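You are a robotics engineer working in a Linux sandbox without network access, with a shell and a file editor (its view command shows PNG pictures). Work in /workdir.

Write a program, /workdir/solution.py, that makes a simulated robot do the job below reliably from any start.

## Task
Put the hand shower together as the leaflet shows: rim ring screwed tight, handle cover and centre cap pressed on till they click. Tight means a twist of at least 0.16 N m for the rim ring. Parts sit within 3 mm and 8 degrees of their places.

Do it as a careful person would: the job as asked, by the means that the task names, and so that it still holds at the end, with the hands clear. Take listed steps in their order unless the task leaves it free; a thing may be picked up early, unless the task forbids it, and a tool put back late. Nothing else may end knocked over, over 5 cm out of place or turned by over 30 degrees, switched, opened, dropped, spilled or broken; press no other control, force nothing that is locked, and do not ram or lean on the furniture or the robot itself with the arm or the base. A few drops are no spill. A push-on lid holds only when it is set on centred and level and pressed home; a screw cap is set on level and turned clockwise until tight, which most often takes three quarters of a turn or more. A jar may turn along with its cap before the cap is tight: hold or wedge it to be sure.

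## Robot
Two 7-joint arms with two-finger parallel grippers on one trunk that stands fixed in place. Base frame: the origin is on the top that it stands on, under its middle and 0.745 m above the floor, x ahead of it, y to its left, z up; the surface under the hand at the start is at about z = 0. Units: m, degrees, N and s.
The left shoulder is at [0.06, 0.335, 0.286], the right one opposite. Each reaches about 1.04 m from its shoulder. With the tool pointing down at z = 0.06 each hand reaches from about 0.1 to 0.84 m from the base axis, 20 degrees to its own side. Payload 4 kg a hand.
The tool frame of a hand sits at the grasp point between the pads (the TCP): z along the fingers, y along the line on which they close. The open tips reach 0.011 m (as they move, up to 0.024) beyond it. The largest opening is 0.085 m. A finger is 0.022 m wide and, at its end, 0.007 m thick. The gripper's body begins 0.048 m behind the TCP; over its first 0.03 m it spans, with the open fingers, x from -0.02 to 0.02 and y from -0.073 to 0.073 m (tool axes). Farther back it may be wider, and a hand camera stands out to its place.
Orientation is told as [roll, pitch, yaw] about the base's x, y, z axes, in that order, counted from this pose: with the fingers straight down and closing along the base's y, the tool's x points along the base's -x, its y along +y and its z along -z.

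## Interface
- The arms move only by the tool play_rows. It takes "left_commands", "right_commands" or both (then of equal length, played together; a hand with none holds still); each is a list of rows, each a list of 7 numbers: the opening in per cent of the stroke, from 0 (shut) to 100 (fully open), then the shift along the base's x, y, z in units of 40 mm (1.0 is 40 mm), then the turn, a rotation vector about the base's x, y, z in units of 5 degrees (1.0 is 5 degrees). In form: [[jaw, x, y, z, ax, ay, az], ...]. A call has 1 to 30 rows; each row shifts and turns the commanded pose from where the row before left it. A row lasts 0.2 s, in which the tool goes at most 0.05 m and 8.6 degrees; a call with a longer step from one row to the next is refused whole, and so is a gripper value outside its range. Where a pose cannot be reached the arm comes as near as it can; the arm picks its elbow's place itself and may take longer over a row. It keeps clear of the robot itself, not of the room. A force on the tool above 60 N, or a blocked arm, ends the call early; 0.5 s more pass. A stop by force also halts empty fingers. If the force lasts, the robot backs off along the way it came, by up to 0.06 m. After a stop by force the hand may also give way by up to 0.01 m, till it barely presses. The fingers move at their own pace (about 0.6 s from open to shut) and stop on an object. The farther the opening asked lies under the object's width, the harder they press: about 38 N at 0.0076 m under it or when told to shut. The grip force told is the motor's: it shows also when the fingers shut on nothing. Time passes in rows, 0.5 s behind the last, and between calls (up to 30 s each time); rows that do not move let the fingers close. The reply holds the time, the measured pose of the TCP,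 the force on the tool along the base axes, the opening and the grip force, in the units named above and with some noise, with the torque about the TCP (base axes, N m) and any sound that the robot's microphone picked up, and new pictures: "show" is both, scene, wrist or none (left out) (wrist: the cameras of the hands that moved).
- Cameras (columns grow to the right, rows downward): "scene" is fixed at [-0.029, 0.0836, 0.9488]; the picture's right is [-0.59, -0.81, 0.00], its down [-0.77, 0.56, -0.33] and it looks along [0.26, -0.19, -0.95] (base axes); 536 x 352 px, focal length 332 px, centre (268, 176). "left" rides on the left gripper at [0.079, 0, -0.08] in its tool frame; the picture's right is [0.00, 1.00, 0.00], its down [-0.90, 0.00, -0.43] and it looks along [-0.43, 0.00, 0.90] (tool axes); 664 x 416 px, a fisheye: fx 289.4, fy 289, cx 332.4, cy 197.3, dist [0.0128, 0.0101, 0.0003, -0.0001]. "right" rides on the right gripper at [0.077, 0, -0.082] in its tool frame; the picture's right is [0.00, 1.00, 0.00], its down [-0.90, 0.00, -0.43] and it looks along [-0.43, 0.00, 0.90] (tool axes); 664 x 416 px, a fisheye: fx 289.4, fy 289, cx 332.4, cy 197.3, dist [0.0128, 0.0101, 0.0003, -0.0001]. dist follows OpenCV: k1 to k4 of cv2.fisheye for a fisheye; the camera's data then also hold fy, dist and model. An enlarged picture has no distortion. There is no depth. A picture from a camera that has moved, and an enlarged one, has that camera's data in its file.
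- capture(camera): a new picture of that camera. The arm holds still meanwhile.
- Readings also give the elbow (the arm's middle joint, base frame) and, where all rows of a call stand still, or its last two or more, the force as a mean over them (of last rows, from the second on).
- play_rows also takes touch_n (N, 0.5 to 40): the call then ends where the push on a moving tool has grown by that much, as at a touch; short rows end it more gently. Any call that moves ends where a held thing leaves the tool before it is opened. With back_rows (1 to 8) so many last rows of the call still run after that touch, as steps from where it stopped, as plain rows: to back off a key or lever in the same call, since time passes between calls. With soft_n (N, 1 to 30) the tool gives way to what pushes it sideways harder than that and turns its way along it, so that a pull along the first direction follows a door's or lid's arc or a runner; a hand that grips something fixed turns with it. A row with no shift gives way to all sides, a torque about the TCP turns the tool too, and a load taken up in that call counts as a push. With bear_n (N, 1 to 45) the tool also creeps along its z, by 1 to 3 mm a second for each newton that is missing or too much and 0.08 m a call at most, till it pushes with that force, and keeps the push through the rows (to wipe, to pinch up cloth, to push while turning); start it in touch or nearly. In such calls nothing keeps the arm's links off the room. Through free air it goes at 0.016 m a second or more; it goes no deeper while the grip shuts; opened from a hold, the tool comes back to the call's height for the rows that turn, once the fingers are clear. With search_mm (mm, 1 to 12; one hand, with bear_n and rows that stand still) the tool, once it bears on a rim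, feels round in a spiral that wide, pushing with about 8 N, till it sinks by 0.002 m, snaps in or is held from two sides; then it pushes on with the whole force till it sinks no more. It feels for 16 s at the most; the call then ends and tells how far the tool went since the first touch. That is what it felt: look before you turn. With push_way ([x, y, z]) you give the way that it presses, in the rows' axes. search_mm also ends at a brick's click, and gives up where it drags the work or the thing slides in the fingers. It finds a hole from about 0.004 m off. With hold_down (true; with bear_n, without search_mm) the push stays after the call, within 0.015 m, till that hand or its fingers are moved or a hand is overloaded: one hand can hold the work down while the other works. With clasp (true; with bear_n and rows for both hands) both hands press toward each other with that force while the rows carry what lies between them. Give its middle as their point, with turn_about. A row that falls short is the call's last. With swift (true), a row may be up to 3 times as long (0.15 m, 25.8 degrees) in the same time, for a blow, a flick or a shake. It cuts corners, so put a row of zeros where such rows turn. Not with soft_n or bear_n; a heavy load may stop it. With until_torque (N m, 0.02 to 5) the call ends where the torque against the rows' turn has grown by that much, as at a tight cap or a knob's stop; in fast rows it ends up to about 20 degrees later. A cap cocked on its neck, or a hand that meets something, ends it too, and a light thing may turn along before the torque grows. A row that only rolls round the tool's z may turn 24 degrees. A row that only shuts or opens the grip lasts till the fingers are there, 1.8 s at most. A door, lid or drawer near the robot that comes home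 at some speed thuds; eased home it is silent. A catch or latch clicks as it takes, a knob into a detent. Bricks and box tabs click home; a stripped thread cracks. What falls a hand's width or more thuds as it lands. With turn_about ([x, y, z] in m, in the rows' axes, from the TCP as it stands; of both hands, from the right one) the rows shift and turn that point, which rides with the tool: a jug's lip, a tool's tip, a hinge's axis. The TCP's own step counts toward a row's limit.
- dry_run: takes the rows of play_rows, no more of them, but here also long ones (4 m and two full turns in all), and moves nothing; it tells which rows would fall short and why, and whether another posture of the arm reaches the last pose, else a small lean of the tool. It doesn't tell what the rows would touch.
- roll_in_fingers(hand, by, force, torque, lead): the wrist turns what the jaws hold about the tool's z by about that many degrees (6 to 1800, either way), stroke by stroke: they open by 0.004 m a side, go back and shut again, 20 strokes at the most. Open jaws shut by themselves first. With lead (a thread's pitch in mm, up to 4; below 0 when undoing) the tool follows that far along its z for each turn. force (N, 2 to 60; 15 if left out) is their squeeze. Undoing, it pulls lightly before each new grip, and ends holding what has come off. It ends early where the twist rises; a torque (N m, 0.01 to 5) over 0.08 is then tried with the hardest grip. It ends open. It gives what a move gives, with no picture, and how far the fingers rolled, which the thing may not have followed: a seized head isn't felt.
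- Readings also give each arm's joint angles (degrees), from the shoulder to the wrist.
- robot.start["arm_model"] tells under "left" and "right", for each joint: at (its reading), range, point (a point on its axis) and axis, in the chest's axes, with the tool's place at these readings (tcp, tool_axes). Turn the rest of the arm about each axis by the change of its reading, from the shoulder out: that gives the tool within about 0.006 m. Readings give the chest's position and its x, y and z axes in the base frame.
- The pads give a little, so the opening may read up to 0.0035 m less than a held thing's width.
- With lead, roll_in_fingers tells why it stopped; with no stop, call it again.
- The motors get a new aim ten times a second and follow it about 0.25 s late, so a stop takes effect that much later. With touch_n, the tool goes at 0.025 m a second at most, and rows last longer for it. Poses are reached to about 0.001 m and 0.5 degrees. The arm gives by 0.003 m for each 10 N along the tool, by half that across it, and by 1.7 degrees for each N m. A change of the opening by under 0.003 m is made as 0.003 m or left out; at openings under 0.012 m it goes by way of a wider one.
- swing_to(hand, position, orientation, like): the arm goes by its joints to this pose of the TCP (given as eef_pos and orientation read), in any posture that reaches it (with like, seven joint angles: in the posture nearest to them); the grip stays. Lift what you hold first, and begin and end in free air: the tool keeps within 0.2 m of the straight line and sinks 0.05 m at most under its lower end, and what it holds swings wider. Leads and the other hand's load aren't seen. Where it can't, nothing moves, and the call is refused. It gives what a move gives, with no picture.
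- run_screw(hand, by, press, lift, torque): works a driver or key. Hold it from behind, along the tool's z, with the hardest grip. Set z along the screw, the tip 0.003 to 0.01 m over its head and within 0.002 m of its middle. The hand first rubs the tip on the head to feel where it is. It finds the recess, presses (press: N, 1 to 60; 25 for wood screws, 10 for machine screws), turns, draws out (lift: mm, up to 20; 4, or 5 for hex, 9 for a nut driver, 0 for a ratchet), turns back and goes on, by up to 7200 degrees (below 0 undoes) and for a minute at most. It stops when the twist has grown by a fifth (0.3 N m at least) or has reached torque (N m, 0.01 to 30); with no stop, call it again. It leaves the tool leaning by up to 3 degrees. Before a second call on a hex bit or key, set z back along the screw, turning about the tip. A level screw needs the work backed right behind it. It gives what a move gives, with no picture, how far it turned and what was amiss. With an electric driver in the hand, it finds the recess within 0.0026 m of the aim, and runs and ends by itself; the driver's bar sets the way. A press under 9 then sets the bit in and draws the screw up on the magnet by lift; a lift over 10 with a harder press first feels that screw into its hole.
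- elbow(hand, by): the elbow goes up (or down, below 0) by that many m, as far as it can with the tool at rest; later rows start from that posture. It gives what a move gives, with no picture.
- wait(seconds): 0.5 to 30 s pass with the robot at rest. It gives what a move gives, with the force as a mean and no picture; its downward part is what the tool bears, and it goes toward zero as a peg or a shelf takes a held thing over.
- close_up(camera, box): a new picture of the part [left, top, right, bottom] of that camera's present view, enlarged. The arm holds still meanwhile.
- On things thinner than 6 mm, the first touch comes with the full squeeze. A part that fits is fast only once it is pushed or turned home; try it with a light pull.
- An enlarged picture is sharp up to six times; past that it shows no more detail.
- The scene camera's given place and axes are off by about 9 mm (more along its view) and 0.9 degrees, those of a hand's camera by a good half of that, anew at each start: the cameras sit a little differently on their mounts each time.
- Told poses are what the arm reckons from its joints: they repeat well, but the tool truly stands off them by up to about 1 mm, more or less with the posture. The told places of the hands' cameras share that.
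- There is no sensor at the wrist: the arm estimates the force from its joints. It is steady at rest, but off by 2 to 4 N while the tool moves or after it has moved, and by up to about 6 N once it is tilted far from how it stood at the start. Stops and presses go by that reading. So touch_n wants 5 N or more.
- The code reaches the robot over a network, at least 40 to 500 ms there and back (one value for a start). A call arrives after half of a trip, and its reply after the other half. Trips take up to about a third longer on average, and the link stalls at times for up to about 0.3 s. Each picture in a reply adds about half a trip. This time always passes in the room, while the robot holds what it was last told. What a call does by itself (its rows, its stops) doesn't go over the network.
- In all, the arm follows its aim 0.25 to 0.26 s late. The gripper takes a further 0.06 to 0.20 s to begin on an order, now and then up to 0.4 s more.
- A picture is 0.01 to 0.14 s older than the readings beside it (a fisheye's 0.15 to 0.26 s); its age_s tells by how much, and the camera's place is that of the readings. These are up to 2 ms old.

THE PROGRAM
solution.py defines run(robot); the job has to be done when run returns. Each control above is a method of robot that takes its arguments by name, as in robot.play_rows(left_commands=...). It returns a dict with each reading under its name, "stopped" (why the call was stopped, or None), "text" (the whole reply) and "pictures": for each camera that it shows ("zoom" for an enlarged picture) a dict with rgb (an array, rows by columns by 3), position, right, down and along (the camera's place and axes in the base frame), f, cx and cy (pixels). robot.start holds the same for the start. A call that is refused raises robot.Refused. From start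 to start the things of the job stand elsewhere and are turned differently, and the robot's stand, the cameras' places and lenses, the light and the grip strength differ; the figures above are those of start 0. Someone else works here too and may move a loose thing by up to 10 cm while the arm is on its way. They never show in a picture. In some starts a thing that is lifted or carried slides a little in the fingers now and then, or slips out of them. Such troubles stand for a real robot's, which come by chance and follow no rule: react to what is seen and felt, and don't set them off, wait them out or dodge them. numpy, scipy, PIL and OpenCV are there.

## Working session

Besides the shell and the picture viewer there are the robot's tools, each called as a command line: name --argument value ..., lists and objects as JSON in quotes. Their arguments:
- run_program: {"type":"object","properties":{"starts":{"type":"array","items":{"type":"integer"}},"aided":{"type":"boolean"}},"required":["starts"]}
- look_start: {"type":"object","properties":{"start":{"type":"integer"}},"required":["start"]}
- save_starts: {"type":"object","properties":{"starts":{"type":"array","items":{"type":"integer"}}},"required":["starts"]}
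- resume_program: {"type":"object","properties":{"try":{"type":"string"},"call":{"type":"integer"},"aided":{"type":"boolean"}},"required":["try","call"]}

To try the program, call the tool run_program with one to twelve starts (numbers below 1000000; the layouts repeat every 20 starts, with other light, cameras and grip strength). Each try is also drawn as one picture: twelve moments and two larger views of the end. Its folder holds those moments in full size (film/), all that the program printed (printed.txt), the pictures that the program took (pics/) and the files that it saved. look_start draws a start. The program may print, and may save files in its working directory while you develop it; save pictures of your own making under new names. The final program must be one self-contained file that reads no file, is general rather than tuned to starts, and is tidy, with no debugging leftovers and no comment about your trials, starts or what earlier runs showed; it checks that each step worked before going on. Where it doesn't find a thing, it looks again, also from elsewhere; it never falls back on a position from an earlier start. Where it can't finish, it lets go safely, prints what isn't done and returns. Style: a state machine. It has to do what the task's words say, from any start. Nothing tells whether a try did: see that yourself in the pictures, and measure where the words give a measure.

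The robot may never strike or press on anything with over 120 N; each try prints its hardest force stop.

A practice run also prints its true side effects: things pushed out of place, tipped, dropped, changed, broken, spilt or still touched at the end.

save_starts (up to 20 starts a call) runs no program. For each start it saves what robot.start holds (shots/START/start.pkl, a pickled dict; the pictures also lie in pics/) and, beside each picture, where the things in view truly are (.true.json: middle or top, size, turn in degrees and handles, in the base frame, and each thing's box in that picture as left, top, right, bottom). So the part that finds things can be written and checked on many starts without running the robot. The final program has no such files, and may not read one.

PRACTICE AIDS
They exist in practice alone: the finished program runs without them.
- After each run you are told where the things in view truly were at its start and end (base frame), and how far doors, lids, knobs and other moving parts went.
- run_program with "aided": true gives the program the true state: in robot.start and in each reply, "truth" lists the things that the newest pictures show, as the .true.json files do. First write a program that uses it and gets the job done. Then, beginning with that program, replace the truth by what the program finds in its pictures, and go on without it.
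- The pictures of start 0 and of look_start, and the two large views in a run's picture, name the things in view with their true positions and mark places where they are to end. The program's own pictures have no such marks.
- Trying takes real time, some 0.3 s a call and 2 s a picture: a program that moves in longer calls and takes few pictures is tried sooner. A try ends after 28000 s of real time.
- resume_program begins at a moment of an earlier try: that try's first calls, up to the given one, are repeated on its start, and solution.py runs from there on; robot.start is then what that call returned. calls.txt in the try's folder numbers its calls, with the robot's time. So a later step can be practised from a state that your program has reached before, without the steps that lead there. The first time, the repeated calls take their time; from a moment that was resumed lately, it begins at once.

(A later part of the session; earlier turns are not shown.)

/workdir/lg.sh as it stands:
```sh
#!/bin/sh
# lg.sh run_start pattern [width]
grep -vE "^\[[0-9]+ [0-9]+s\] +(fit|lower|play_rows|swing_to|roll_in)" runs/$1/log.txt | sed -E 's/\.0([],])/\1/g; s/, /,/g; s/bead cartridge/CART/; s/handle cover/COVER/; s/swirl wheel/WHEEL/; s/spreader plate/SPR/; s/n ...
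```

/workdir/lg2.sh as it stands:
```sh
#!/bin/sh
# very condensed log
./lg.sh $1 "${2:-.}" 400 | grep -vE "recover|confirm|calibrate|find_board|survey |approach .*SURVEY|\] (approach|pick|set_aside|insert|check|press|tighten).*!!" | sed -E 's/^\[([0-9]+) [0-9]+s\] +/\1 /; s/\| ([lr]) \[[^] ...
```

```bash
cd /workdir; for s in 63 71; do echo == $s; ./lg2.sh 037_start$s "COVER|WHEEL|SPR|NOZ|RING|CAP" 110 | grep -E "set_aside|!!|WRONG" ; done | cut -c1-100
```

```text
== 63
50 set_aside COVER >APPROACH r hd45 g 36.8  TRUE [457,-328,19] t180
74 set_aside COVER >APPROACH r hd45 g 36.8  TRUE [450,-337,19] t0
109 set_aside WHEEL >APPROACH l hd-30 g 56.0  TRUE [411,-129,16] t180
129 !! WHEEL it slipped out of the fingers
155 set_aside WHEEL >APPROACH l hd-45 g 56.3  TRUE [418,-159,16] t0
176 set_aside SPR >APPROACH l hd-30 g 57.1  TRUE [408,-118,20] t11
180 !! SPR it is not where it was seen
196 !! SPR the fingers did not close on it
203 !! SPR it is not where it was seen
225 set_aside SPR >APPROACH l hd-30 g 56.8  TRUE [402,-127,21] t14
229 !! SPR it is not where it was seen
253 set_aside SPR >APPROACH l hd-105 g 56.3  TRUE [163,-123,16] t180
276 set_aside SPR >APPROACH l hd-105 g 55.7  TRUE [169,-122,16] t0
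297 set_aside NOZ >APPROACH l hd-30 g 56.8  TRUE [406,-124,23] t13
301 d071 NOZ WRONG v2 got [397.8,-92.5,59.9] 73 true [406,-124,23] 13 body [50,109]
305 d074 NOZ WRONG v2 got [406.6,-77.4,48.3] 60 true [406,-124,23] 13 body [50,109]
309 !! NOZ it is not where it was seen
328 !! NOZ it slipped out of the fingers
344 !! NOZ it slipped out of the fingers
366 set_aside NOZ >APPROACH l hd-30 g 56.0  TRUE [313,-286,18] t180
389 set_aside NOZ >APPROACH l hd-30 g 56.0  TRUE [333,-305,35] t90
393 d095 NOZ WRONG v2 got None None true [333,-305,35] 90 body [126,-71]
393 !! NOZ it is not where it was seen
396 SURVEY d098 NOZ WRONG got [295,-167] true [333,-305,35] t90
400 !! NOZ it is not where it was seen
403 SURVEY d102 NOZ WRONG got [360,-228] true [333,-305,35] t90
407 !! NOZ it is not where it was seen
427 !! RING it slipped out of the fingers
455 set_aside RING >APPROACH r hd135 g 70.8  TRUE [220,29,19] t180
459 !! RING it is not where it was seen
478 set_aside RING >APPROACH r hd135 g 70.8  TRUE [225,34,19] t180
482 !! RING it is not where it was seen
485 SURVEY d123 RING WRONG got [369,-240] true [225,34,19] t180
489 !! RING it is not where it was seen
492 SURVEY d127 RING WRONG got [336,-208] true [225,34,19] t180
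496 !! RING it is not where it was seen
518 set_aside RING >APPROACH r hd135 g 70.8  TRUE [224,35,19] t180
522 !! RING it is not where it was seen
539 set_aside CAP >APPROACH r hd105 g 28.4  TRUE [206,70,21] t85
560 set_aside CAP >APPROACH r hd105 g 28.4  TRUE [239,24,19] t173
573 !! CAP the fingers met something on their way down
595 set_aside CAP >APPROACH r hd105 g 28.7  TRUE [215,74,21] t85
616 set_aside CAP >APPROACH r hd105 g 28.4  TRUE [229,34,18] t0
== 71
44 set_aside COVER >APPROACH r hd90 g 36.8  TRUE [462,-169,19] t180
69 set_aside COVER >APPROACH r hd90 g 36.8  TRUE [462,-167,19] t0
92 set_aside WHEEL >APPROACH r hd105 g 56.0  TRUE [247,91,16] t180
112 set_aside WHEEL >APPROACH r hd105 g 57.1  TRUE [249,92,16] t0
136 set_aside SPR >APPROACH l hd-105 g 57.1  TRUE [203,-89,16] t180
159 set_aside SPR >APPROACH l hd-105 g 57.1  TRUE [205,-90,16] t0
180 set_aside NOZ >APPROACH l hd-30 g 56.8  TRUE [446,-78,18] t0
184 !! NOZ it is not where it was seen
206 set_aside NOZ >APPROACH l hd-30 g 56.8  TRUE [443,-78,18] t0
210 !! NOZ it is not where it was seen
221 !! NOZ the fingers did not close on it
228 !! NOZ it is not where it was seen
247 set_aside NOZ >APPROACH l hd-30 g 56.3  TRUE [407,-83,35] t90
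269 set_aside NOZ >APPROACH l hd-30 g 56.0  TRUE [415,-65,18] t180
292 set_aside NOZ >APPROACH l hd-30 g 56.0  TRUE [385,-63,18] t0
316 set_aside RING >APPROACH r hd45 g 70.5  TRUE [487,-302,19] t180
339 set_aside RING >APPROACH r hd45 g 70.5  TRUE [520,-242,19] t180
343 !! RING it is not where it was seen
365 set_aside RING >APPROACH r hd45 g 69.9  TRUE [531,-249,28] t160
369 !! RING it is not where it was seen
390 set_aside RING >APPROACH r hd45 g 70.8  TRUE [509,-342,19] t0
409 set_aside CAP >APPROACH r hd60 g 28.4  TRUE [480,-269,18] t180
432 set_aside CAP >APPROACH r hd60 g 28.1  TRUE [488,-256,21] t90
453 set_aside CAP >APPROACH r hd-30 g 28.7  TRUE [481,-257,18] t0
```

```bash
cd /workdir; grep -E "lower from|met something" runs/037_start60/log.txt | tail -17 | grep -v TROUBLE | sed -E 's/\.0([],])/\1/g; s/, /,/g; s/pick centre cap -> !! the fingers met something on their way down//' | cut -c1-120; grep -E "^\[5(6[5-9]|7[0-3]) " runs/037_start63/log.txt | grep -E "lower|pick|approach" | cut -c1-200;  python3 - <<'E'
import cv2
i=cv2.imread('/workdir/runs/037_start60/film.png'); print(i.shape)
E
ls runs/037_start60/film
```

```text
[364 897s]  | l [275,-304.1,50.9] hd 20 gap 27.2  TRUE [265,-308,18] tilt 0 yaw -141.0
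[376 913s]       lower from [272.3,-299.2,54.8] to 40.0: touch=True at [271.8,-299.5,46.2] tips 21.9
[376 913s]  | l [271.8,-299.5,46.2] hd 50 gap 26.8  TRUE [265,-308,18] tilt 0 yaw -141.0
[389 937s]       lower from [255.8,-300.4,55.5] to 40.0: touch=True at [256.6,-301.5,51.6] tips 27.4
[389 937s]  | l [256.6,-301.5,51.6] hd 140 gap 27.2  TRUE [265,-308,18] tilt 0 yaw -141.0
[402 960s]       lower from [267.1,-297.1,55.7] to 40.0: touch=True at [266.9,-297.2,48.5] tips 24.2
[402 960s]  | l [266.9,-297.2,48.5] hd 80 gap 26.8  TRUE [265,-308,18] tilt 0 yaw -141.0
[414 977s]       lower from [274.3,-304.1,56] to 40.0: touch=True at [274.7,-304.6,51.2] tips 26.9
[414 977s]  | l [274.7,-304.6,51.2] hd 20 gap 26.8  TRUE [265,-308,18] tilt 0 yaw -141.0
[423 990s]       lower from [271.8,-299.2,55.3] to 40.0: touch=True at [272,-299.2,45.4] tips 21.1
[423 990s]  | l [272,-299.2,45.4] hd 50 gap 26.4  TRUE [265,-308,18] tilt 0 yaw -141.0
[566 1418s]       fit approach_centrec o145 c=[239.3, 24.4, 18.0] tilt=0.0 yaw=0.0 sup=0.82
[566 1418s]       fit approach_centrec o145 c=[239.3, 25.3, 18.0] tilt=0.0 yaw=0.0 sup=0.84
[566 1418s] approach centre cap -> PICK | r [238.7, 30.2, 104.3] hd 90 gap 85.3 grasp right hd 90 tips 17.6 cost 0.5 TRUE [239.0, 24.0, 19.0] tilt 173 yaw -125.0
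[573 1429s]       lower from [238.7, 35.8, 55.6] to 40.0: touch=True at [239.2, 35.6, 43.7] tips 19.4
[573 1429s] pick centre cap -> !! the fingers met something on their way down | r [239.2, 35.6, 43.7] hd 90 gap 26.7  TRUE [240.0, 25.0, 19.0] tilt 171 yaw -125.0
(1000, 1280, 3)
00_0s.png
01_54s.png
02_78s.png
03_114s.png
04_145s.png
05_215s.png
06_271s.png
07_380s.png
08_520s.png
09_762s.png
10_903s.png
11_1007s.png
```

```bash
cd /workdir && wc -l src/*.py && cat build.sh && cat src/10_core.py && cat src/50_hand.py
```

```text
   46 src/10_core.py
  101 src/20_picture.py
  237 src/30_fit.py
  227 src/40_things.py
  194 src/50_hand.py
  199 src/60_plan.py
  646 src/70_job.py
  174 src/90_dev.py
 1824 total
#!/bin/sh
# ./build.sh [final | "DROPS=2; ASSIST=True"]
cd /workdir
cat src/[1-7]0_*.py > final.py
if [ "$1" = final ]; then cp final.py solution.py; else cat final.py src/90_dev.py | sed "s/^#MODE/$1/" > solution.py; fi
python3 -m py_compile solution.py && wc -l solution.py
"""Assembles the hand shower on its board, in the order of the leaflet.

Lengths are in metres and angles in degrees. A hand's "heading" is the way in which its camera
sticks out; the fingers close across it. The board's frame has u along the shower's handle and
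v toward the leaflet.
"""
import re
from contextlib import suppress
from copy import copy
from dataclasses import dataclass, replace
from enum import Enum, auto
from functools import lru_cache
from itertools import product

import cv2
import numpy as np
from scipy.interpolate import interp1d
from scipy.ndimage import gaussian_filter1d, map_coordinates
from scipy.optimize import least_squares
from scipy.spatial import ConvexHull
from scipy.spatial.distance import cdist
from scipy.spatial.transform import Rotation

MM = 0.001
UPRIGHT = (0.0, 0.0)


def wrap(angle):
    return (angle + 180.0) % 360.0 - 180.0


def way(angle):
    return np.array([np.cos(np.radians(angle)), np.sin(np.radians(angle))])


def bearing(vector):
    return float(np.degrees(np.arctan2(vector[1], vector[0])))


def at(xy, z):
    return np.array([xy[0], xy[1], z], float)


def about_z(angle, lean=UPRIGHT):
    """Turned about the vertical, and then leaning by these angles about its own x and y."""
    return Rotation.from_euler('ZYX', [angle, lean[1], lean[0]], degrees=True)


# ---------------------------------------------------------------- the hands

STROKE = 85.3 * MM
REACH = (0.243, 0.715)
ELBOW_ROOM = 0.172
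WRIST = 0.334       # from the fingertips to the wrist
HIGH_Z = 0.36
TRAVEL_Z = 0.105
CLEAR_Z = 0.07
TOUCH = 6.0         # N
TIGHT = 0.4         # N m
PITCH = 2.0         # mm


def tip_length(gap):
    """How far the fingertips reach beyond the TCP at this opening."""
    return np.sqrt(0.0571 ** 2 - (gap / 2 - 0.0049) ** 2) - 0.0322


class Hand:
    """One arm with the tool pointing down, or leaning. Its `tool` frame has x toward the camera and z up."""

    def __init__(self, robot, side):
        self.robot, self.side = robot, side
        self.sign = 1.0 if side == 'left' else -1.0
        self.shoulder = np.array([0.06, 0.335 * self.sign])
        self.jaw, self.lean = 100.0, UPRIGHT
        self.snapped = False
        self.parked = False
        self.mount, self.tint = None, None
        self.read(robot.start)
        self.resync()
        self.lens = Picture(robot.start['pictures'][side])
        self.eye = self.tool.local(self.lens.place)
        self.eye_axes = self.tool.turn.inv().as_matrix() @ self.lens.axes

    def read(self, reply):
        self.text = reply['text']
        self.place = np.array(reply[self.side + '_eef_pos'], float)
        told = Rotation.from_euler('xyz', reply[self.side + '_orientation'], degrees=True)
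        self.turn = told * about_z(180.0)
        self.tool = Pose(self.place, self.turn)
        self.push = reply[self.side + '_contact_force'][2]
        self.gap = reply[self.side + '_finger_gap']
        self.snapped = self.snapped or bool(re.search(r'heard:.*(snap|click)', self.text))

    def resync(self):
        self.aim, self.aim_turn = self.place.copy(), self.turn

    def trim(self):
        """In free air, takes the measured height for the commanded one: stops at a touch let the two drift apart."""
        if abs(self.place[2] - self.aim[2]) > MM:
            self.aim[2] = self.place[2]

    @property
    def heading(self):
        return self.tool.yaw

    @property
    def tips(self):
        return self.place[2] - tip_length(self.gap)

    def span(self, xy):
        return float(np.linalg.norm(xy[:2] - self.shoulder))

    def azimuth(self, xy):
        return bearing(xy[:2] - self.shoulder)

    def roll(self, xy, heading):
        """The wrist's turn from its middle, where the camera points away from the shoulder."""
        return wrap(heading - self.azimuth(xy))

    def within(self, xy, near=REACH[0], far=REACH[1]):
        """The nearest place that lies in this band around the shoulder."""
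        return self.shoulder + np.clip(self.span(xy), near, far) * way(self.azimuth(xy))

    def aloof(self, xy):
        """The nearest place where the hand can turn without meeting the other arm."""
        other = self.shoulder * [1.0, -1.0]
        return other + max(np.linalg.norm(xy[:2] - other), ELBOW_ROOM) * way(bearing(xy[:2] - other))

    def play(self, poses, **options):
        """Runs through (place, turn) poses, one a row. Returns why it ended early, or None."""
        for first in range(0, len(poses), 30):
            start, rows = self.aim.copy(), []
            for place, turn in poses[first:first + 30]:
                spin = (turn * self.aim_turn.inv()).as_rotvec(degrees=True)
                rows.append([float(x) for x in (self.jaw, *((place - self.aim) / 0.04), *(spin / 5.0))])
                self.aim, self.aim_turn = np.array(place, float), turn
            reply = self.robot.play_rows(**{self.side + '_commands': rows}, **options)
            self.read(reply)
            line = self.aim - start
            if "lies on the row's line" in self.text and np.linalg.norm(line) > 0:
                line /= np.linalg.norm(line)
                self.aim = start + line * ((self.place - start) @ line)
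                return reply['stopped']
            if reply['stopped'] or 'out of reach' in self.text:
                self.resync()
                return reply['stopped'] or 'out of reach'
        return None

    def move(self, xy=None, z=None, heading=None, gap=None, lean=None, step=0.035, rest=0, **options):
        """A straight move that bends round the shoulders; the wrist turns the way that keeps it off its limit."""
        goal = at(self.aim if xy is None else xy, self.aim[2] if z is None else z)
        if gap is not None:
            self.jaw = float(np.clip(100.0 * gap / STROKE, 0.0, 100.0))
        if lean is not None:
            self.lean = lean
        angles = self.aim_turn.as_euler('ZYX', degrees=True)
        now, leaning = angles[0], angles[:0:-1]
        swing, tip = 0.0, self.lean - leaning
        if heading is not None:
            swing = (wrap(self.azimuth(goal) - self.azimuth(self.aim))
                     + self.roll(goal, heading) - self.roll(self.aim, now))
        nearest = min(self.span(self.aim), self.span(goal), REACH[0] + 0.02)
        route = [(*self.aim, 0.0)]
        for share in np.linspace(0.0, 1.0, 60):
            place = self.aim + (goal - self.aim) * share
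            bent = self.within(place, nearest, np.inf)
            route.append((*(bent if heading is None else self.aloof(bent)), place[2], share))
        route = np.array(route + [(*goal, 1.0)])
        legs = np.diff(route, axis=0)
        rows = np.maximum(np.linalg.norm(legs[:, :3], axis=1) / step, legs[:, 3] * (abs(swing) + np.abs(tip).sum()) / 8.3)
        marks = np.cumsum(np.append(0.0, rows + 1e-9))
        stops = interp1d(marks, route, axis=0)(np.linspace(0.0, marks[-1], 1 + int(max(1, np.ceil(marks[-1] - 1e-3))))[1:])
        poses = [(stop[:3], about_z(now + swing * stop[3], leaning + tip * stop[3])) for stop in stops]
        return self.play(poses + poses[-1:] * rest, **options)

    def arrive(self, xy, z):
        """A short move, repeated with the remaining miss added until the hand is over the place."""
        stop = self.move(xy, z, step=0.012, rest=1)
        for _ in range(4):
            miss = xy - self.place[:2]
            if stop or (np.linalg.norm(miss) < 0.25 * MM and abs(z - self.place[2]) <= MM):
                break
            self.trim()
            stop = self.move(self.aim[:2] + miss, z, rest=1)
        return stop

    def lower(self, z, step=1.5 * MM, force=TOUCH):
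        """Goes down to this height, or till it touches. Returns whether it touched."""
        return bool(self.move(z=z, step=step, touch_n=force))

    def grip(self, gap):
        return self.move(gap=gap, rest=3)

    def screw(self, degrees):
        """Turns what lies between the fingers along the ring's thread. Returns how far they rolled."""
        self.read(self.robot.roll_in_fingers(hand=self.side, by=degrees, force=25.0, torque=TIGHT * (1 + (degrees < 0)),
                                             lead=float(np.copysign(PITCH, degrees))))
        self.resync()
        self.jaw = min(100.0, 100.0 * self.gap / STROKE) * (degrees > 0)
        return abs(float(re.search(r'fingers rolled: (-?[\d.]+)', self.text).group(1)))

    def swing(self, xy, heading):
        """Goes by the joints to a high pose, with the elbow up and in the arm's own plane."""
        span, rise, upper, fore = self.span(xy), HIGH_Z + 0.0235, 0.4208, 0.3143
        far = np.hypot(span, rise)
        elbow = np.degrees(np.arccos(np.clip((far ** 2 - upper ** 2 - fore ** 2) / (2 * upper * fore), -1, 1)))
        lean = np.degrees(np.arctan2(span, rise)
                          - np.arccos(np.clip((far ** 2 + upper ** 2 - fore ** 2) / (2 * upper * far), -1, 1)))
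        like = (-self.sign * self.azimuth(xy), lean, 0.0, elbow, 0.0, 180.0 - lean - elbow,
                -self.sign * self.roll(xy, heading))
        self.read(self.robot.swing_to(hand=self.side, position=[float(x) for x in at(xy, HIGH_Z)],
                                      orientation=[0.0, 0.0, float(wrap(heading + 180.0))],
                                      like=[float(q) for q in like]))
        self.aim, self.aim_turn, self.lean = at(xy, HIGH_Z), about_z(heading), UPRIGHT
        if np.linalg.norm(self.place - self.aim) > 4 * MM:
            self.resync()
        self.parked = False

    def park(self):
        if not self.parked:
            self.move(self.within(self.aim, far=0.6), HIGH_Z)
            outward = 50.0 * self.sign
            self.swing(self.shoulder + 0.32 * way(outward), outward)
            self.parked = True

    def view(self, centre=None, radius=None):
        """A picture of the whole view, or an enlarged one of a ball in the room."""
        if centre is None:
            return Picture(self.robot.capture(camera=self.side)['pictures'][self.side], self.mount, self.tint)
        lens = self.lens
        lens.told_place, lens.told_axes = self.tool.carry(self.eye), self.turn.as_matrix() @ self.eye_axes
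        lens.correct(self.mount)
        middle = lens.project(centre)
        half = max(lens.f * np.arctan(radius / np.linalg.norm(centre - lens.place)), 40.0)
        size = np.array(lens.rgb.shape[1::-1])
        low = np.clip(middle - half, 0, size - 60)
        high = np.clip(middle + half, low + 60, size)
        reply = self.robot.close_up(camera=self.side, box=[int(x) for x in (*low, *high)])
        return Picture(reply['pictures']['zoom'], self.mount, self.tint)
```

```bash
cd /workdir && cat src/60_plan.py
```

```text
# ---------------------------------------------------------------- choosing grasps

LEVEL = 4.0     # a part that slopes more than this is laid flat before it is put in
STEEP = 50.0    # and one that slopes more than this is turned upright on the way
FORWARD = 25.0  # how far the hand can lean toward its camera


def stones(pose, start, end, radius, top):
    """Upright round obstacles as rows of (x, y, radius, top), along a line (mm) in the pose's frame."""
    count = 1 + int(np.hypot(*np.subtract(end, start)) / max(radius / 2, 4))
    return [(*pose.xy(*place), radius * MM, top * MM) for place in np.linspace(start, end, count)]


def fixtures(board, ringed, stand):
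    """The body with its pegs, the seal's stand, the cradle, the board's edge, the leaflet and the robot's columns."""
    body = Pose.flat(board.xy(*CUP_ON_BOARD), 0.0, board.yaw)
    posts = [(body, (0, 0), 30.3, 50 if ringed else 36), (body, (0, 0), 27.2, 46), (body, (0, 0), 4.5, 55)]
    posts += [(board, STAND_ON_BOARD, 28.7, 22)] * stand
    posts += [(body, (u, side * v), 4.5, 29) for u, v in ((-21.5, 28), (21.5, 28), (143, 19)) for side in (-1, 1)]
    posts += [(board, (u, v), 3, 20) for u in (181, 248.6) for v in (54.5, 75.5)]
    posts += [(Pose.flat((0.0, 0.0), 0.0), place, 55, 1000) for place in ((0, 0), (60, 335), (60, -335))]
    found = [stone for pose, place, radius, top in posts for stone in stones(pose, place, place, radius, top)]
    found += stones(body, (30, 0), (140, 0), 14, 37)
    for side in (-1, 1):
        found += stones(board, (-280, 115 * side), (280, 115 * side), 10, 12)
        found += stones(board, (280 * side, -115), (280 * side, 115), 10, 12)
    for height in range(20, 280, 30):
        found += stones(board, (-215, 162 + height / 2), (215, 162 + height / 2), 25, height + 15)
    return found


def half_height(kind, turn):
    """How far a part that is turned like this reaches above and below its middle."""
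    x, y, z = np.abs(turn.as_matrix()[2]) * kind.size * MM / 2
    return z + (x + y if kind.long else np.hypot(x, y))


def footprint(kind, pose):
    length, width, _ = kind.size
    half = (length - width) / 2
    return stones(pose, (-half, 0), (half, 0), width / 2 + 2 * kind.long, (pose.centre[2] + half_height(kind, pose.turn)) / MM)


def room_at(points, obstacles):
    """The least level distance from any of the points to an obstacle that rises above it."""
    distances = cdist(points[:, :2], obstacles[:, :2]) - obstacles[:, 2]
    return distances[points[:, 2:] < obstacles[:, 3]].min(initial=np.inf)


@lru_cache(maxsize=None)
def hand_points(inner, outer):
    """Points under the fingers, the gripper's body, its camera and the wrist, counted from the fingertips."""
    tiers = [(-11, 11, inner, outer + 7, 0), (-12, 12, inner, outer + 15, 7), (-20, 20, inner, outer + 33, 27),
             (-20, 20, 0, 73, 66), (0, 105, 0, 40, 73), (-40, 40, 0, 50, 100)]
    tiers += [(-50, 50, 0, 50, height) for height in range(150, 400, 60)]
    points = []
    for back, front, near, far, height in tiers:
        xs, ys = (np.linspace(a, b, 2 + int((b - a) / (6 + height / 5))) for a, b in ((back, front), (near, far)))
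        points += [(x, side * y, height) for x, y, side in product(xs, ys, (-1, 1))]
    return np.array(points) * MM


@dataclass
class Grasp:
    """Where the fingertips go, and how the hand stands."""
    xy: np.ndarray
    heading: float
    tips: float
    width: float
    cost: float = 0.0
    lean: tuple = UPRIGHT
    hand: Hand = None

    @property
    def opening(self):
        return self.width + (6.5 if self.lean[0] else 11.5 if self.width < 10 * MM else 9) * MM

    @property
    def frame(self):
        return Pose(at(self.xy, self.tips), about_z(self.heading, self.lean))

    @property
    def place(self):
        """Where the TCP goes."""
        return self.frame.carry(np.array([0.0, 0.0, tip_length(self.width)]))

    def crowding(self, obstacles):
        points = hand_points(round(self.width / 2 / MM + 1.5), round(self.opening / 2 / MM))
        return crowding(room_at(self.frame.carry(points), obstacles))

    def strain(self, hand):
        wrist = self.frame.carry(np.array([0.0, 0.0, WRIST]))
        if self.lean == UPRIGHT or hand.span(self.place) < REACH[0]:
            return strain(hand, self.place, self.heading)
        return strain(hand, wrist, self.heading) + (hand.roll(wrist, self.heading) / 45) ** 2


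def wall_grasps(pose, on_stand):
    """The ways to pinch the seal's wall: high up if it slopes, and leaning where the stand's spigot fills it."""
    found, top = [], pose.centre[2] + SEAL_WALL_RADIUS * np.sin(np.radians(pose.tilt))
    for angle, side in product(range(0, 360, 15), (-1, 1)):
        wall = pose.carry(at(SEAL_WALL_RADIUS * way(angle), 0.0))
        along = pose.turn.apply(at(way(angle - 90 * side), 0.0))
        grasp = Grasp(wall[:2], bearing(along), max(wall[2] - SEAL.depth * MM, STAND_TOP * on_stand), SEAL_WALL)
        if pose.tilt > LEVEL:
            grasp.cost = (top - wall[2]) / MM / (0.3 if on_stand else 3.0) + (along[2] / 0.3) ** 2
        elif on_stand:
            grasp.xy = wall[:2] - 0.9 * MM * way(bearing(wall - pose.centre))
            grasp.tips, grasp.lean = STAND_TOP - 2 * MM, (-35.0 * side, 0.0)
        found.append(grasp)
    return found


def long_grasps(kind, pose):
    """The ways to take a long part across its length: near its middle, or near its front end to turn it over."""
    axis = pose.turn.apply([MM, 0.0, 0.0])
    across = np.abs(pose.turn.inv().apply(at(way(pose.yaw + 90), 0.0))) @ kind.size * MM
    width = kind.size[1] * MM if kind is CARTRIDGE else across
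    best = 28 * (pose.tilt > 135)
    return [Grasp(pose.centre[:2] + side * shift * axis[:2], pose.yaw + 90 - 90 * side,
                  pose.centre[2] + side * shift * axis[2] + (higher - kind.depth) * MM, width, ((shift - best) / 10) ** 2 + higher)
            for side, shift, higher in product((1, -1), range(-28, 29, 7), (0, 2.5 if kind is CARTRIDGE else 5.8))]


def round_grasps(kind, pose):
    """The ways to take a round part across a diameter that is about level; a steep one, also higher up."""
    radius, thickness, tilt, slant = kind.size[0] * MM / 2, kind.size[2] * MM, np.radians(pose.tilt), pose.slant
    downhill = bearing(pose.up) if slant > LEVEL else 0.0
    uphill = at(-np.cos(tilt) * way(downhill), np.sin(tilt))
    found = []
    for skew, share in product(range(0, 360, 10), (0.0, 0.25, 0.5) if slant > 30 else (0.0,)):
        slope = np.arcsin(np.sin(tilt) * abs(np.sin(np.radians(skew))))
        if slope < np.radians(22):
            place = pose.centre + (share * radius - 3 * MM * (10 < slant <= 30)) * uphill
            low = place[2] - radius * np.sin(slope)
            width = 2 * radius * np.cos(slope) * np.sqrt(1 - (0.6 * share) ** 2) + thickness * np.sin(slope) / 2
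            above = low + thickness / 2 * abs(np.cos(tilt)) - BOARD_TOP
            cost = (np.degrees(slope) / 5) ** 2 + (16 if slant > STEEP else 30) * share + (slant > 10) * max(4 - above / MM, 0.0) ** 2
            found.append(Grasp(place[:2], downhill + skew, low - max(kind.depth, 3.0 * (slant > 10)) * MM, width, cost))
    if thickness > 10 * MM and slant <= 30:
        found += [replace(grasp, tips=grasp.tips + 5.8 * MM, cost=grasp.cost + 6) for grasp in found]
    return found


def overhang(up):
    """How far a part's top has tipped toward the hand's camera, from -120 to 240."""
    return (bearing((up[2], up[0])) + 120.0) % 360.0 - 120.0


def turning(kind, pose, grasp):
    """The grasp as it suits a steep part: with room for the hand to tip back, and leaning forward if it has far to go."""
    up = about_z(grasp.heading).inv().apply(pose.up)
    if abs(up[1]) > 0.7:
        return grasp
    if overhang(up) < 110:
        return replace(grasp, cost=grasp.cost + 40 * (overhang(up) < 0))
    back = 5 * MM * (kind.size[2] < 10)
    return replace(grasp, xy=grasp.xy - back * way(grasp.heading), tips=grasp.tips + 2.6 * MM, lean=(0.0, FORWARD),
                   cost=grasp.cost + 40 * (overhang(up) > 186))


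def grasps(kind, pose, on_stand):
    if kind is SEAL:
        return wall_grasps(pose, on_stand)
    found = (long_grasps if kind.long else round_grasps)(kind, pose)
    return [turning(kind, pose, grasp) for grasp in found] if pose.tilt > STEEP and kind is not CARTRIDGE else found


def dip(lean, gap):
    """How far the fingertips have to stay above the board for the rest of the hand to be clear of it."""
    points = hand_points(0, round(gap / 2 / MM))
    return (0.08 * points[:, 2] - about_z(0.0, lean).apply(points)[:, 2]).max() + MM


def righting(kind, held, gap):
    """The hand's lean at which a part that it holds like this settles upright, or as near to that as the board allows."""
    if abs(held.up[1]) > max(abs(held.up[0]), 0.7):
        return float(np.copysign(45.0, held.up[1])), 0.0
    slope = overhang(held.up)
    for pitch in np.arange(np.clip(np.copysign(25.0, slope) - slope, -85.0, FORWARD), FORWARD + 1):
        turn = about_z(0.0, (0.0, pitch))
        below = half_height(kind, turn * held.turn) - turn.apply(held.centre + [0.0, 0.0, tip_length(gap)])[2]
        if pitch > -45 or dip((0.0, pitch), gap) - below < 12 * MM:
            return 0.0, float(pitch)


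def strain(hand, xy, heading):
    """How awkward a pose is for the arm; infinite where it is out of reach."""
    span, roll = hand.span(xy), abs(hand.roll(xy, heading))
    if not REACH[0] <= span <= REACH[1] or roll > 160:
        return np.inf
    cramped = max(0.27 - span, span - 0.68, np.linalg.norm(hand.aloof(xy) - xy[:2]))
    return (cramped / 0.015) ** 2 + (roll / 90) ** 2 + (max(roll - 120, 0.0) / 10) ** 2


def crowding(room):
    return (max(7 * MM - room, 0.0) / (2 * MM)) ** 2 + (30.0 if room < 0 else 0.0)
```

```bash
cd /workdir && sed -n 1,340p src/70_job.py
```

```text
# ---------------------------------------------------------------- the job

class State(Enum):
    FIND_BOARD = auto()
    SURVEY = auto()
    APPROACH = auto()
    PICK = auto()
    SET_ASIDE = auto()
    ALIGN = auto()
    INSERT = auto()
    TIGHTEN = auto()
    PRESS = auto()
    CHECK = auto()
    CHECK_SEAL = auto()
    RECOVER = auto()
    FINISH = auto()


class Trouble(Exception):
    """A step did not go as it should."""


MISFITS = (ValueError, RuntimeError, cv2.error)     # what a fit raises on a picture that makes no sense
TROUBLE_LIMIT = 14
VISIT_LIMIT = 150
SEATED = 2.2 * MM
MISSING = -3.0 * MM
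TIP_GIVE = 0.8 * MM


class Job:
    """One method for each state; each returns the state that follows."""

    def __init__(self, robot):
        self.robot = robot
        self.hands = [Hand(robot, 'left'), Hand(robot, 'right')]
        self.hand = self.hands[0]
        self.todo = list(PARTS)
        self.body = None        # the cup's rim, with the board's axes
        self.lying = {}         # where each loose part was last seen
        self.grasp = None
        self.held = None        # the held part's pose in the tool's frame
        self.held_gap = 0.0
        self.looks = 0
        self.begin_part()

    def begin_part(self):
        self.visits = self.troubles = self.misses = self.presses = self.asides = 0
        self.handled = False    # it has been lifted
        self.screwed = False    # it is screwed tight
        self.rejected = False   # it is at its place, but does not sit right
        self.refuted = []       # places where the part was thought to lie and didn't
        self.blocked = []       # grasps that didn't work
        self.taken = []         # places where something stood in the way

    def run(self):
        state = State.FIND_BOARD
        while state is not State.FINISH:
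            self.visits += 1
            try:
                state = getattr(self, state.name.lower())()
            except (Trouble, self.robot.Refused, *MISFITS) as trouble:
                print(f'{self.kind.name}: {trouble}')
                self.troubles += 1
                state = State.RECOVER
            if self.troubles > TROUBLE_LIMIT or self.visits > VISIT_LIMIT:
                state = State.FINISH
        self.finish()

    # -- what is known

    @property
    def kind(self):
        return self.todo[0]

    @property
    def board(self):
        return Pose.flat(self.body.xy(*np.negative(CUP_ON_BOARD)), 0.0, self.body.yaw)

    @property
    def cup_shape(self):
        return OPEN_CUP if RING in self.todo else RINGED_CUP

    @property
    def seat(self):
        """Where the present part belongs."""
        xy = self.body.xy(*CHANNEL_ON_BODY) if self.kind.long else self.body.centre
        return Pose(at(xy, self.kind.seat * MM), self.body.turn)

    def seat_heading(self, hand):
        """Along the handle for long parts; for round ones near the present heading, with the wrist at ease."""
        xy = self.seat.centre
        if self.kind.long:
            return min((self.body.yaw, self.body.yaw + 180), key=lambda heading: abs(hand.roll(xy, heading)))
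        return hand.azimuth(xy) + float(np.clip(hand.roll(xy, hand.heading), -45, 45))

    def seat_strain(self, hand):
        return strain(hand, self.seat.centre, self.seat_heading(hand))

    def placer(self):
        """The hand that suits the seat."""
        return min(self.hands, key=lambda hand: self.seat_strain(hand) + 5.0 * (hand is not self.hand))

    def obstacles(self, stand=True):
        others = [stone for kind, pose in self.lying.items() if kind is not self.kind for stone in footprint(kind, pose)]
        return np.array(fixtures(self.board, RING not in self.todo, stand) + others + self.taken)

    def on_stand(self, pose):
        return self.kind is SEAL and np.linalg.norm(pose.centre[:2] - self.board.xy(*STAND_ON_BOARD)) < 15 * MM

    def on_seat(self, pose):
        return np.linalg.norm((pose.centre - self.seat.centre)[:2]) < 15 * MM

    def outside(self, xy):
        """How far this place lies beyond the board's edge."""
        return (np.abs(self.board.local(at(xy, 0.0))[:2]) - [0.29, 0.125]).max()

    def rests(self, guess):
        """The heights at which the present part's middle may rest level at about this place."""
        if self.on_stand(guess):
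            return [STAND_TOP]
        if self.on_seat(guess):
            return [guess.centre[2]]
        outside = self.outside(guess.centre)
        floors = [BOARD_TOP] * bool(outside < 12 * MM) + [0.0] * bool(outside > -5 * MM)
        return [floor + self.kind.size[2] * MM / 2 for floor in floors]

    @property
    def clicked(self):
        return any(hand.snapped for hand in self.hands)

    def possible(self, pose):
        """Whether the present part can lie like this: not in the table or the board, nor in the filled cup."""
        kind = self.kind
        floor = BOARD_TOP * (self.outside(pose.centre) < -kind.size[0] * MM / 2)
        if pose.centre[2] - half_height(kind, pose.turn) < floor - 5 * MM:
            return False
        u, v, z = self.body.local(pose.carry(kind.patch)).T
        return NOZZLE in self.todo or not np.any((np.hypot(u, v) < (30 if kind is CAP else 24) * MM) & (z < -3 * MM))

    def holding(self):
        return self.held is not None and self.hand.gap > max(self.held_gap - 5 * MM, self.held_gap / 2)

    # -- moving

    def go(self, *place, **options):
        """A move through free air that has to arrive, with the held part still there."""
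        for _ in range(3):
            stop = self.hand.move(*place, **options)
            self.confirm_hold()
            if stop is None:
                self.hand.trim()
                return
            if 'left the tool' not in stop:
                break
        raise Trouble(f'the move ended early ({stop})')

    def confirm_hold(self):
        if self.held is not None and not self.holding():
            self.held = None
            raise Trouble('it slipped out of the fingers')

    def rise(self, gap=None):
        """Goes straight up till the fingers and what they hold are above everything on the board."""
        hand, z = self.hand, TRAVEL_Z
        if gap is not None:
            hand.grip(gap)
        if self.held is not None:
            z = max(z, CLEAR_Z + half_height(self.kind, hand.turn * self.held.turn) - hand.turn.apply(self.held.centre)[2])
        self.go(z=max(z, hand.aim[2]), step=0.02)
        if hand.lean != UPRIGHT and (self.held is None or hand.lean[1] < 0):
            self.go(lean=UPRIGHT)

    def look_from(self, xy, z, heading, **options):
        """Brings the hand to rest as near to this viewpoint as the arm allows."""
        far = min(REACH[1], np.sqrt(0.72 ** 2 - (z + 0.03) ** 2))
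        self.go(self.hand.aloof(self.hand.within(xy, REACH[0] + 0.01, far)), z, heading, rest=2, **options)

    def use(self, hand):
        """Makes this the working hand, with the other one out of the way and its camera calibrated."""
        if hand is not self.hand or hand.parked:
            self.hand.park()
            self.hand = hand
            hand.swing(hand.within(self.body.centre, far=0.6), hand.azimuth(self.body.centre))
        if hand.mount is None:
            self.calibrate()

    def calibrate(self):
        """Finds the camera's true place on the hand from views of the cup with the wrist turned."""
        hand, shape, cup = self.hand, self.cup_shape, self.body
        ahead = hand.azimuth(cup.centre)
        self.look_from(cup.centre[:2] - 0.06 * way(ahead), 0.19, ahead, gap=STROKE)
        pictures = [hand.view(cup.centre, 0.075)]
        board = np.median(pictures[0].colours(cup.carry(disc_patch(42, 60, -32))) / pictures[0].tint, axis=0)
        hand.tint = BOARD_COLOUR / (board / board.sum())
        cup = sweep(pictures, shape, along_sight(pictures[0], cup, (-10, 0, 10)), 40, 1.2)
        sight = cup.centre - pictures[0].place
        cup = Pose(cup.centre + sight * (RIM_TOP - cup.centre[2]) / sight[2], cup.turn)
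        for roll in (-85, 0, 85):
            self.look_from(cup.centre[:2], 0.09, ahead + roll)
            pictures.append(hand.view(cup.centre, 0.05))
        mount, sighting = bundle(pictures, shape, cup)
        if sighting.support < 0.5:
            self.body = None
            raise Trouble('the shower body is not where the board has it')
        hand.mount, self.body = mount, sighting.pose

    # -- the states

    def find_board(self):
        """Looks for the board from high up, and then for the body on it."""
        hand = self.hand
        for other in self.hands:
            if not other.parked:
                other.move(other.within(other.aim, far=0.6), HIGH_Z)
        next(other for other in self.hands if other is not hand).park()
        for place, heading in (((0.30, -0.05), 20.0), ((0.36, 0.12), 0.0), ((0.33, -0.16), -20.0)):
            hand.swing(hand.within(np.array(place) * [1.0, hand.sign], far=0.6), heading * hand.sign)
            hand.move(rest=2)
            seen, found = hand.view(), []
            for green in (0.96, 1.0, 1.04):
                picture = seen.tinted((1.0, green, 1.0))
                plan = Plan([picture], Pose.flat((0.35, 0.0), BOARD_TOP), (0.55, 0.65), 5 * MM)
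                found.append((*plan.search(BOARD, np.arange(0.0, 180.0, 3.0), count=1)[0], picture))
            score, xy, yaw, picture = max(found, key=lambda option: option[0])
            if score > 0.4:
                yaw += 180.0 * (way(yaw + 90) @ xy < 0)
                board = settle([picture], BOARD.shape, Pose.flat(xy, BOARD_TOP, yaw), (10, 10, 0, 0, 0, 3), (10, 5, 3)).pose
                self.body = Pose.flat(board.xy(*CUP_ON_BOARD), RIM_TOP, board.yaw)
                self.calibrate()
                return State.SURVEY if self.held is None else State.ALIGN
        raise Trouble('the board is not in view')

    def survey(self):
        """Looks down on the whole board for the loose parts, from another place each time that one is missed."""
        self.use(self.hand)
        board, kind = self.board, self.kind
        u, v, z = ((0, -50, 0.30), (-130, -90, 0.27), (130, -90, 0.27), (0, 20, 0.34))[self.looks % 4]
        self.look_from(board.xy(u, v), z, board.yaw + 90, gap=STROKE)
        plan = Plan([self.hand.view()], Pose.flat(board.centre, 0.02, board.yaw), (0.44, 0.3), MM)
        u, v, _ = np.moveaxis(board.local(plan.points), -1, 0)

        def distance(xy):
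            return np.linalg.norm(plan.points[..., :2] - xy[:2], axis=2)

        reached = [(distance(hand.shoulder) > REACH[0]) & (distance(hand.shoulder) < REACH[1]) for hand in self.hands]
        allowed = ((v < 0.15) | (np.abs(u) > 0.25)) & np.any(reached, axis=0) & (distance(np.zeros(2)) > 0.1)
        allowed &= distance(self.body.centre) > 22 * MM
        self.lying = {}
        for part in self.todo:
            where = np.all([allowed] + [distance(xy) > 15 * MM for xy in self.refuted * (part is kind)], axis=0)
            for score, xy, yaw in plan.search(part, board.yaw + np.arange(0.0, 180.0, 7.5) if part.long else [0.0], where):
                pose = Pose.flat(xy, BOARD_TOP + part.size[2] * MM / 2, yaw)
                if score > (0.45 if part.shade == 'grey' else 0.18) and (self.outside(xy) < 10 * MM or self.confirm(part, pose)):
                    self.lying[part] = pose
                    break
        if kind not in self.lying and self.handled:
            where = np.all([np.abs(u) < 0.31, np.abs(v) < 0.14] + [distance(xy) > 20 * MM for xy in self.refuted], axis=0)
            if kind.shade == 'grey':
                where &= (np.abs(u) < 0.285) & (np.abs(v) < 0.12) & (distance(self.body.centre) > 31 * MM * (kind is not NOZZLE))
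                for part, pose in self.lying.items():
                    where &= distance(pose.centre) > (part.size[0] / 2 + 2) * MM
            xy = plan.blot(kind, where)
            if xy is None and all(np.linalg.norm(old - self.seat.centre[:2]) > MM for old in self.refuted):
                xy = self.seat.centre
            if xy is not None:
                yaw = plan.search(kind, np.arange(0.0, 180.0, 7.5), distance(xy) < 10 * MM, 1)[0][2] if kind.long else 0.0
                self.lying[kind] = Pose.flat(xy, 0.03, yaw)
        if kind in self.lying:
            return State.APPROACH
        self.looks += 1
        if self.looks % 4 == 0:
            self.refuted = []
        if self.handled:
            return State.CHECK
        raise Trouble('it is not in view')

    def confirm(self, part, guess):
        """Whether an enlarged picture from afar shows this part beside the board."""
        picture = self.hand.view(guess.centre, part.size[0] * MM / 2 + 0.03)
        sighting = fit_flat(picture, part, Pose.flat(guess.centre, part.size[2] * MM / 2, guess.yaw))
        return likeness(picture, part, sighting.pose) > 0.5 and sighting.support > (0.9 if part.shade == 'grey' else 0.3) * part.sure

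    def choose_grasp(self, pose):
        kind, on_stand = self.kind, self.on_stand(pose)
        obstacles, best = self.obstacles(stand=not on_stand), None
        for grasp in grasps(kind, pose, on_stand):
            tight = replace(grasp, tips=max(grasp.tips, (pose.slant > 10) * 13 * MM)).crowding(obstacles)
            for hand in self.hands:
                cost = grasp.cost + tight + grasp.strain(hand) + min(self.seat_strain(hand), 15.0)
                cost += (wrap(grasp.heading - hand.heading) / 120) ** 2 if hand is self.hand else 5.0
                cost += sum(20.0 if old.hand is hand else 10.0 for old in self.blocked
                            if np.linalg.norm(old.xy - grasp.xy) < 12 * MM and abs(wrap(2 * (old.heading - grasp.heading))) < 50)
                if cost < (best.cost if best else np.inf):
                    best = replace(grasp, cost=cost, hand=hand)
        if best is None:
            raise Trouble('it lies out of reach')
        return best

    def inspect(self, guess):
        """The part's pose, from where the hand is and, unless it lies level, from a second place. None if it isn't there."""
        hand, kind = self.hand, self.kind
        picture = hand.view(guess.centre, kind.size[0] * MM / 2 + 0.028)
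        level = max((fit_flat(picture, kind, Pose.flat(guess.centre, z, guess.yaw)) for z in self.rests(guess)),
                    key=lambda sighting: sighting.support)
        seen = likeness(picture, kind, level.pose)
        if level.support >= kind.sure and seen > 0.5:
            return level.pose
        if seen < 0.25 and not self.handled:
            return None
        if self.troubles % 2:
            self.look_from(hand.aim, TRAVEL_Z + 0.01, hand.heading - np.copysign(60.0, hand.roll(hand.aim, hand.heading)))
        else:
            aside = way(hand.heading + 90) * np.sign(way(hand.heading + 90) @ (self.body.centre - hand.aim)[:2] + 1e-9)
            self.look_from(hand.aim[:2] + 0.05 * aside - 0.02 * way(hand.heading), TRAVEL_Z + 0.01, hand.heading)
        start = level.pose if seen > 0.6 and self.possible(level.pose) else guess
        second = hand.view(start.centre, kind.size[0] * MM / 2 + 0.035)
        tilted = fit_tilted([picture, second], kind, Pose.flat(start.centre, start.centre[2], start.yaw), self.possible)
        fits, seen = tilted.support / kind.sure, likeness(second, kind, tilted.pose)
        return tilted.pose if (fits >= 1 and seen > 0.25) or (fits >= (0.8 if kind is RING else 0.7) and seen > 0.5) else None

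    def approach(self):
        """Goes over the part with the hand that suits it, and looks at it closely."""
        kind = self.kind
        if kind not in self.lying:
            return State.SURVEY
        guess = self.lying[kind]
        grasp = self.choose_grasp(guess)
        self.use(grasp.hand)
        self.blocked.append(grasp)
        self.look_from(guess.centre, TRAVEL_Z, grasp.heading, gap=STROKE)
        self.blocked.pop()
        pose = self.inspect(guess)
        if pose is None:
            self.refuted.append(self.lying.pop(kind).centre[:2])
            raise Trouble('it is not where it was seen')
        if np.linalg.norm((pose.centre - self.seat.centre)[:2]) < 4 * MM and pose.tilt < 15 and not self.rejected:
            del self.lying[kind]
```

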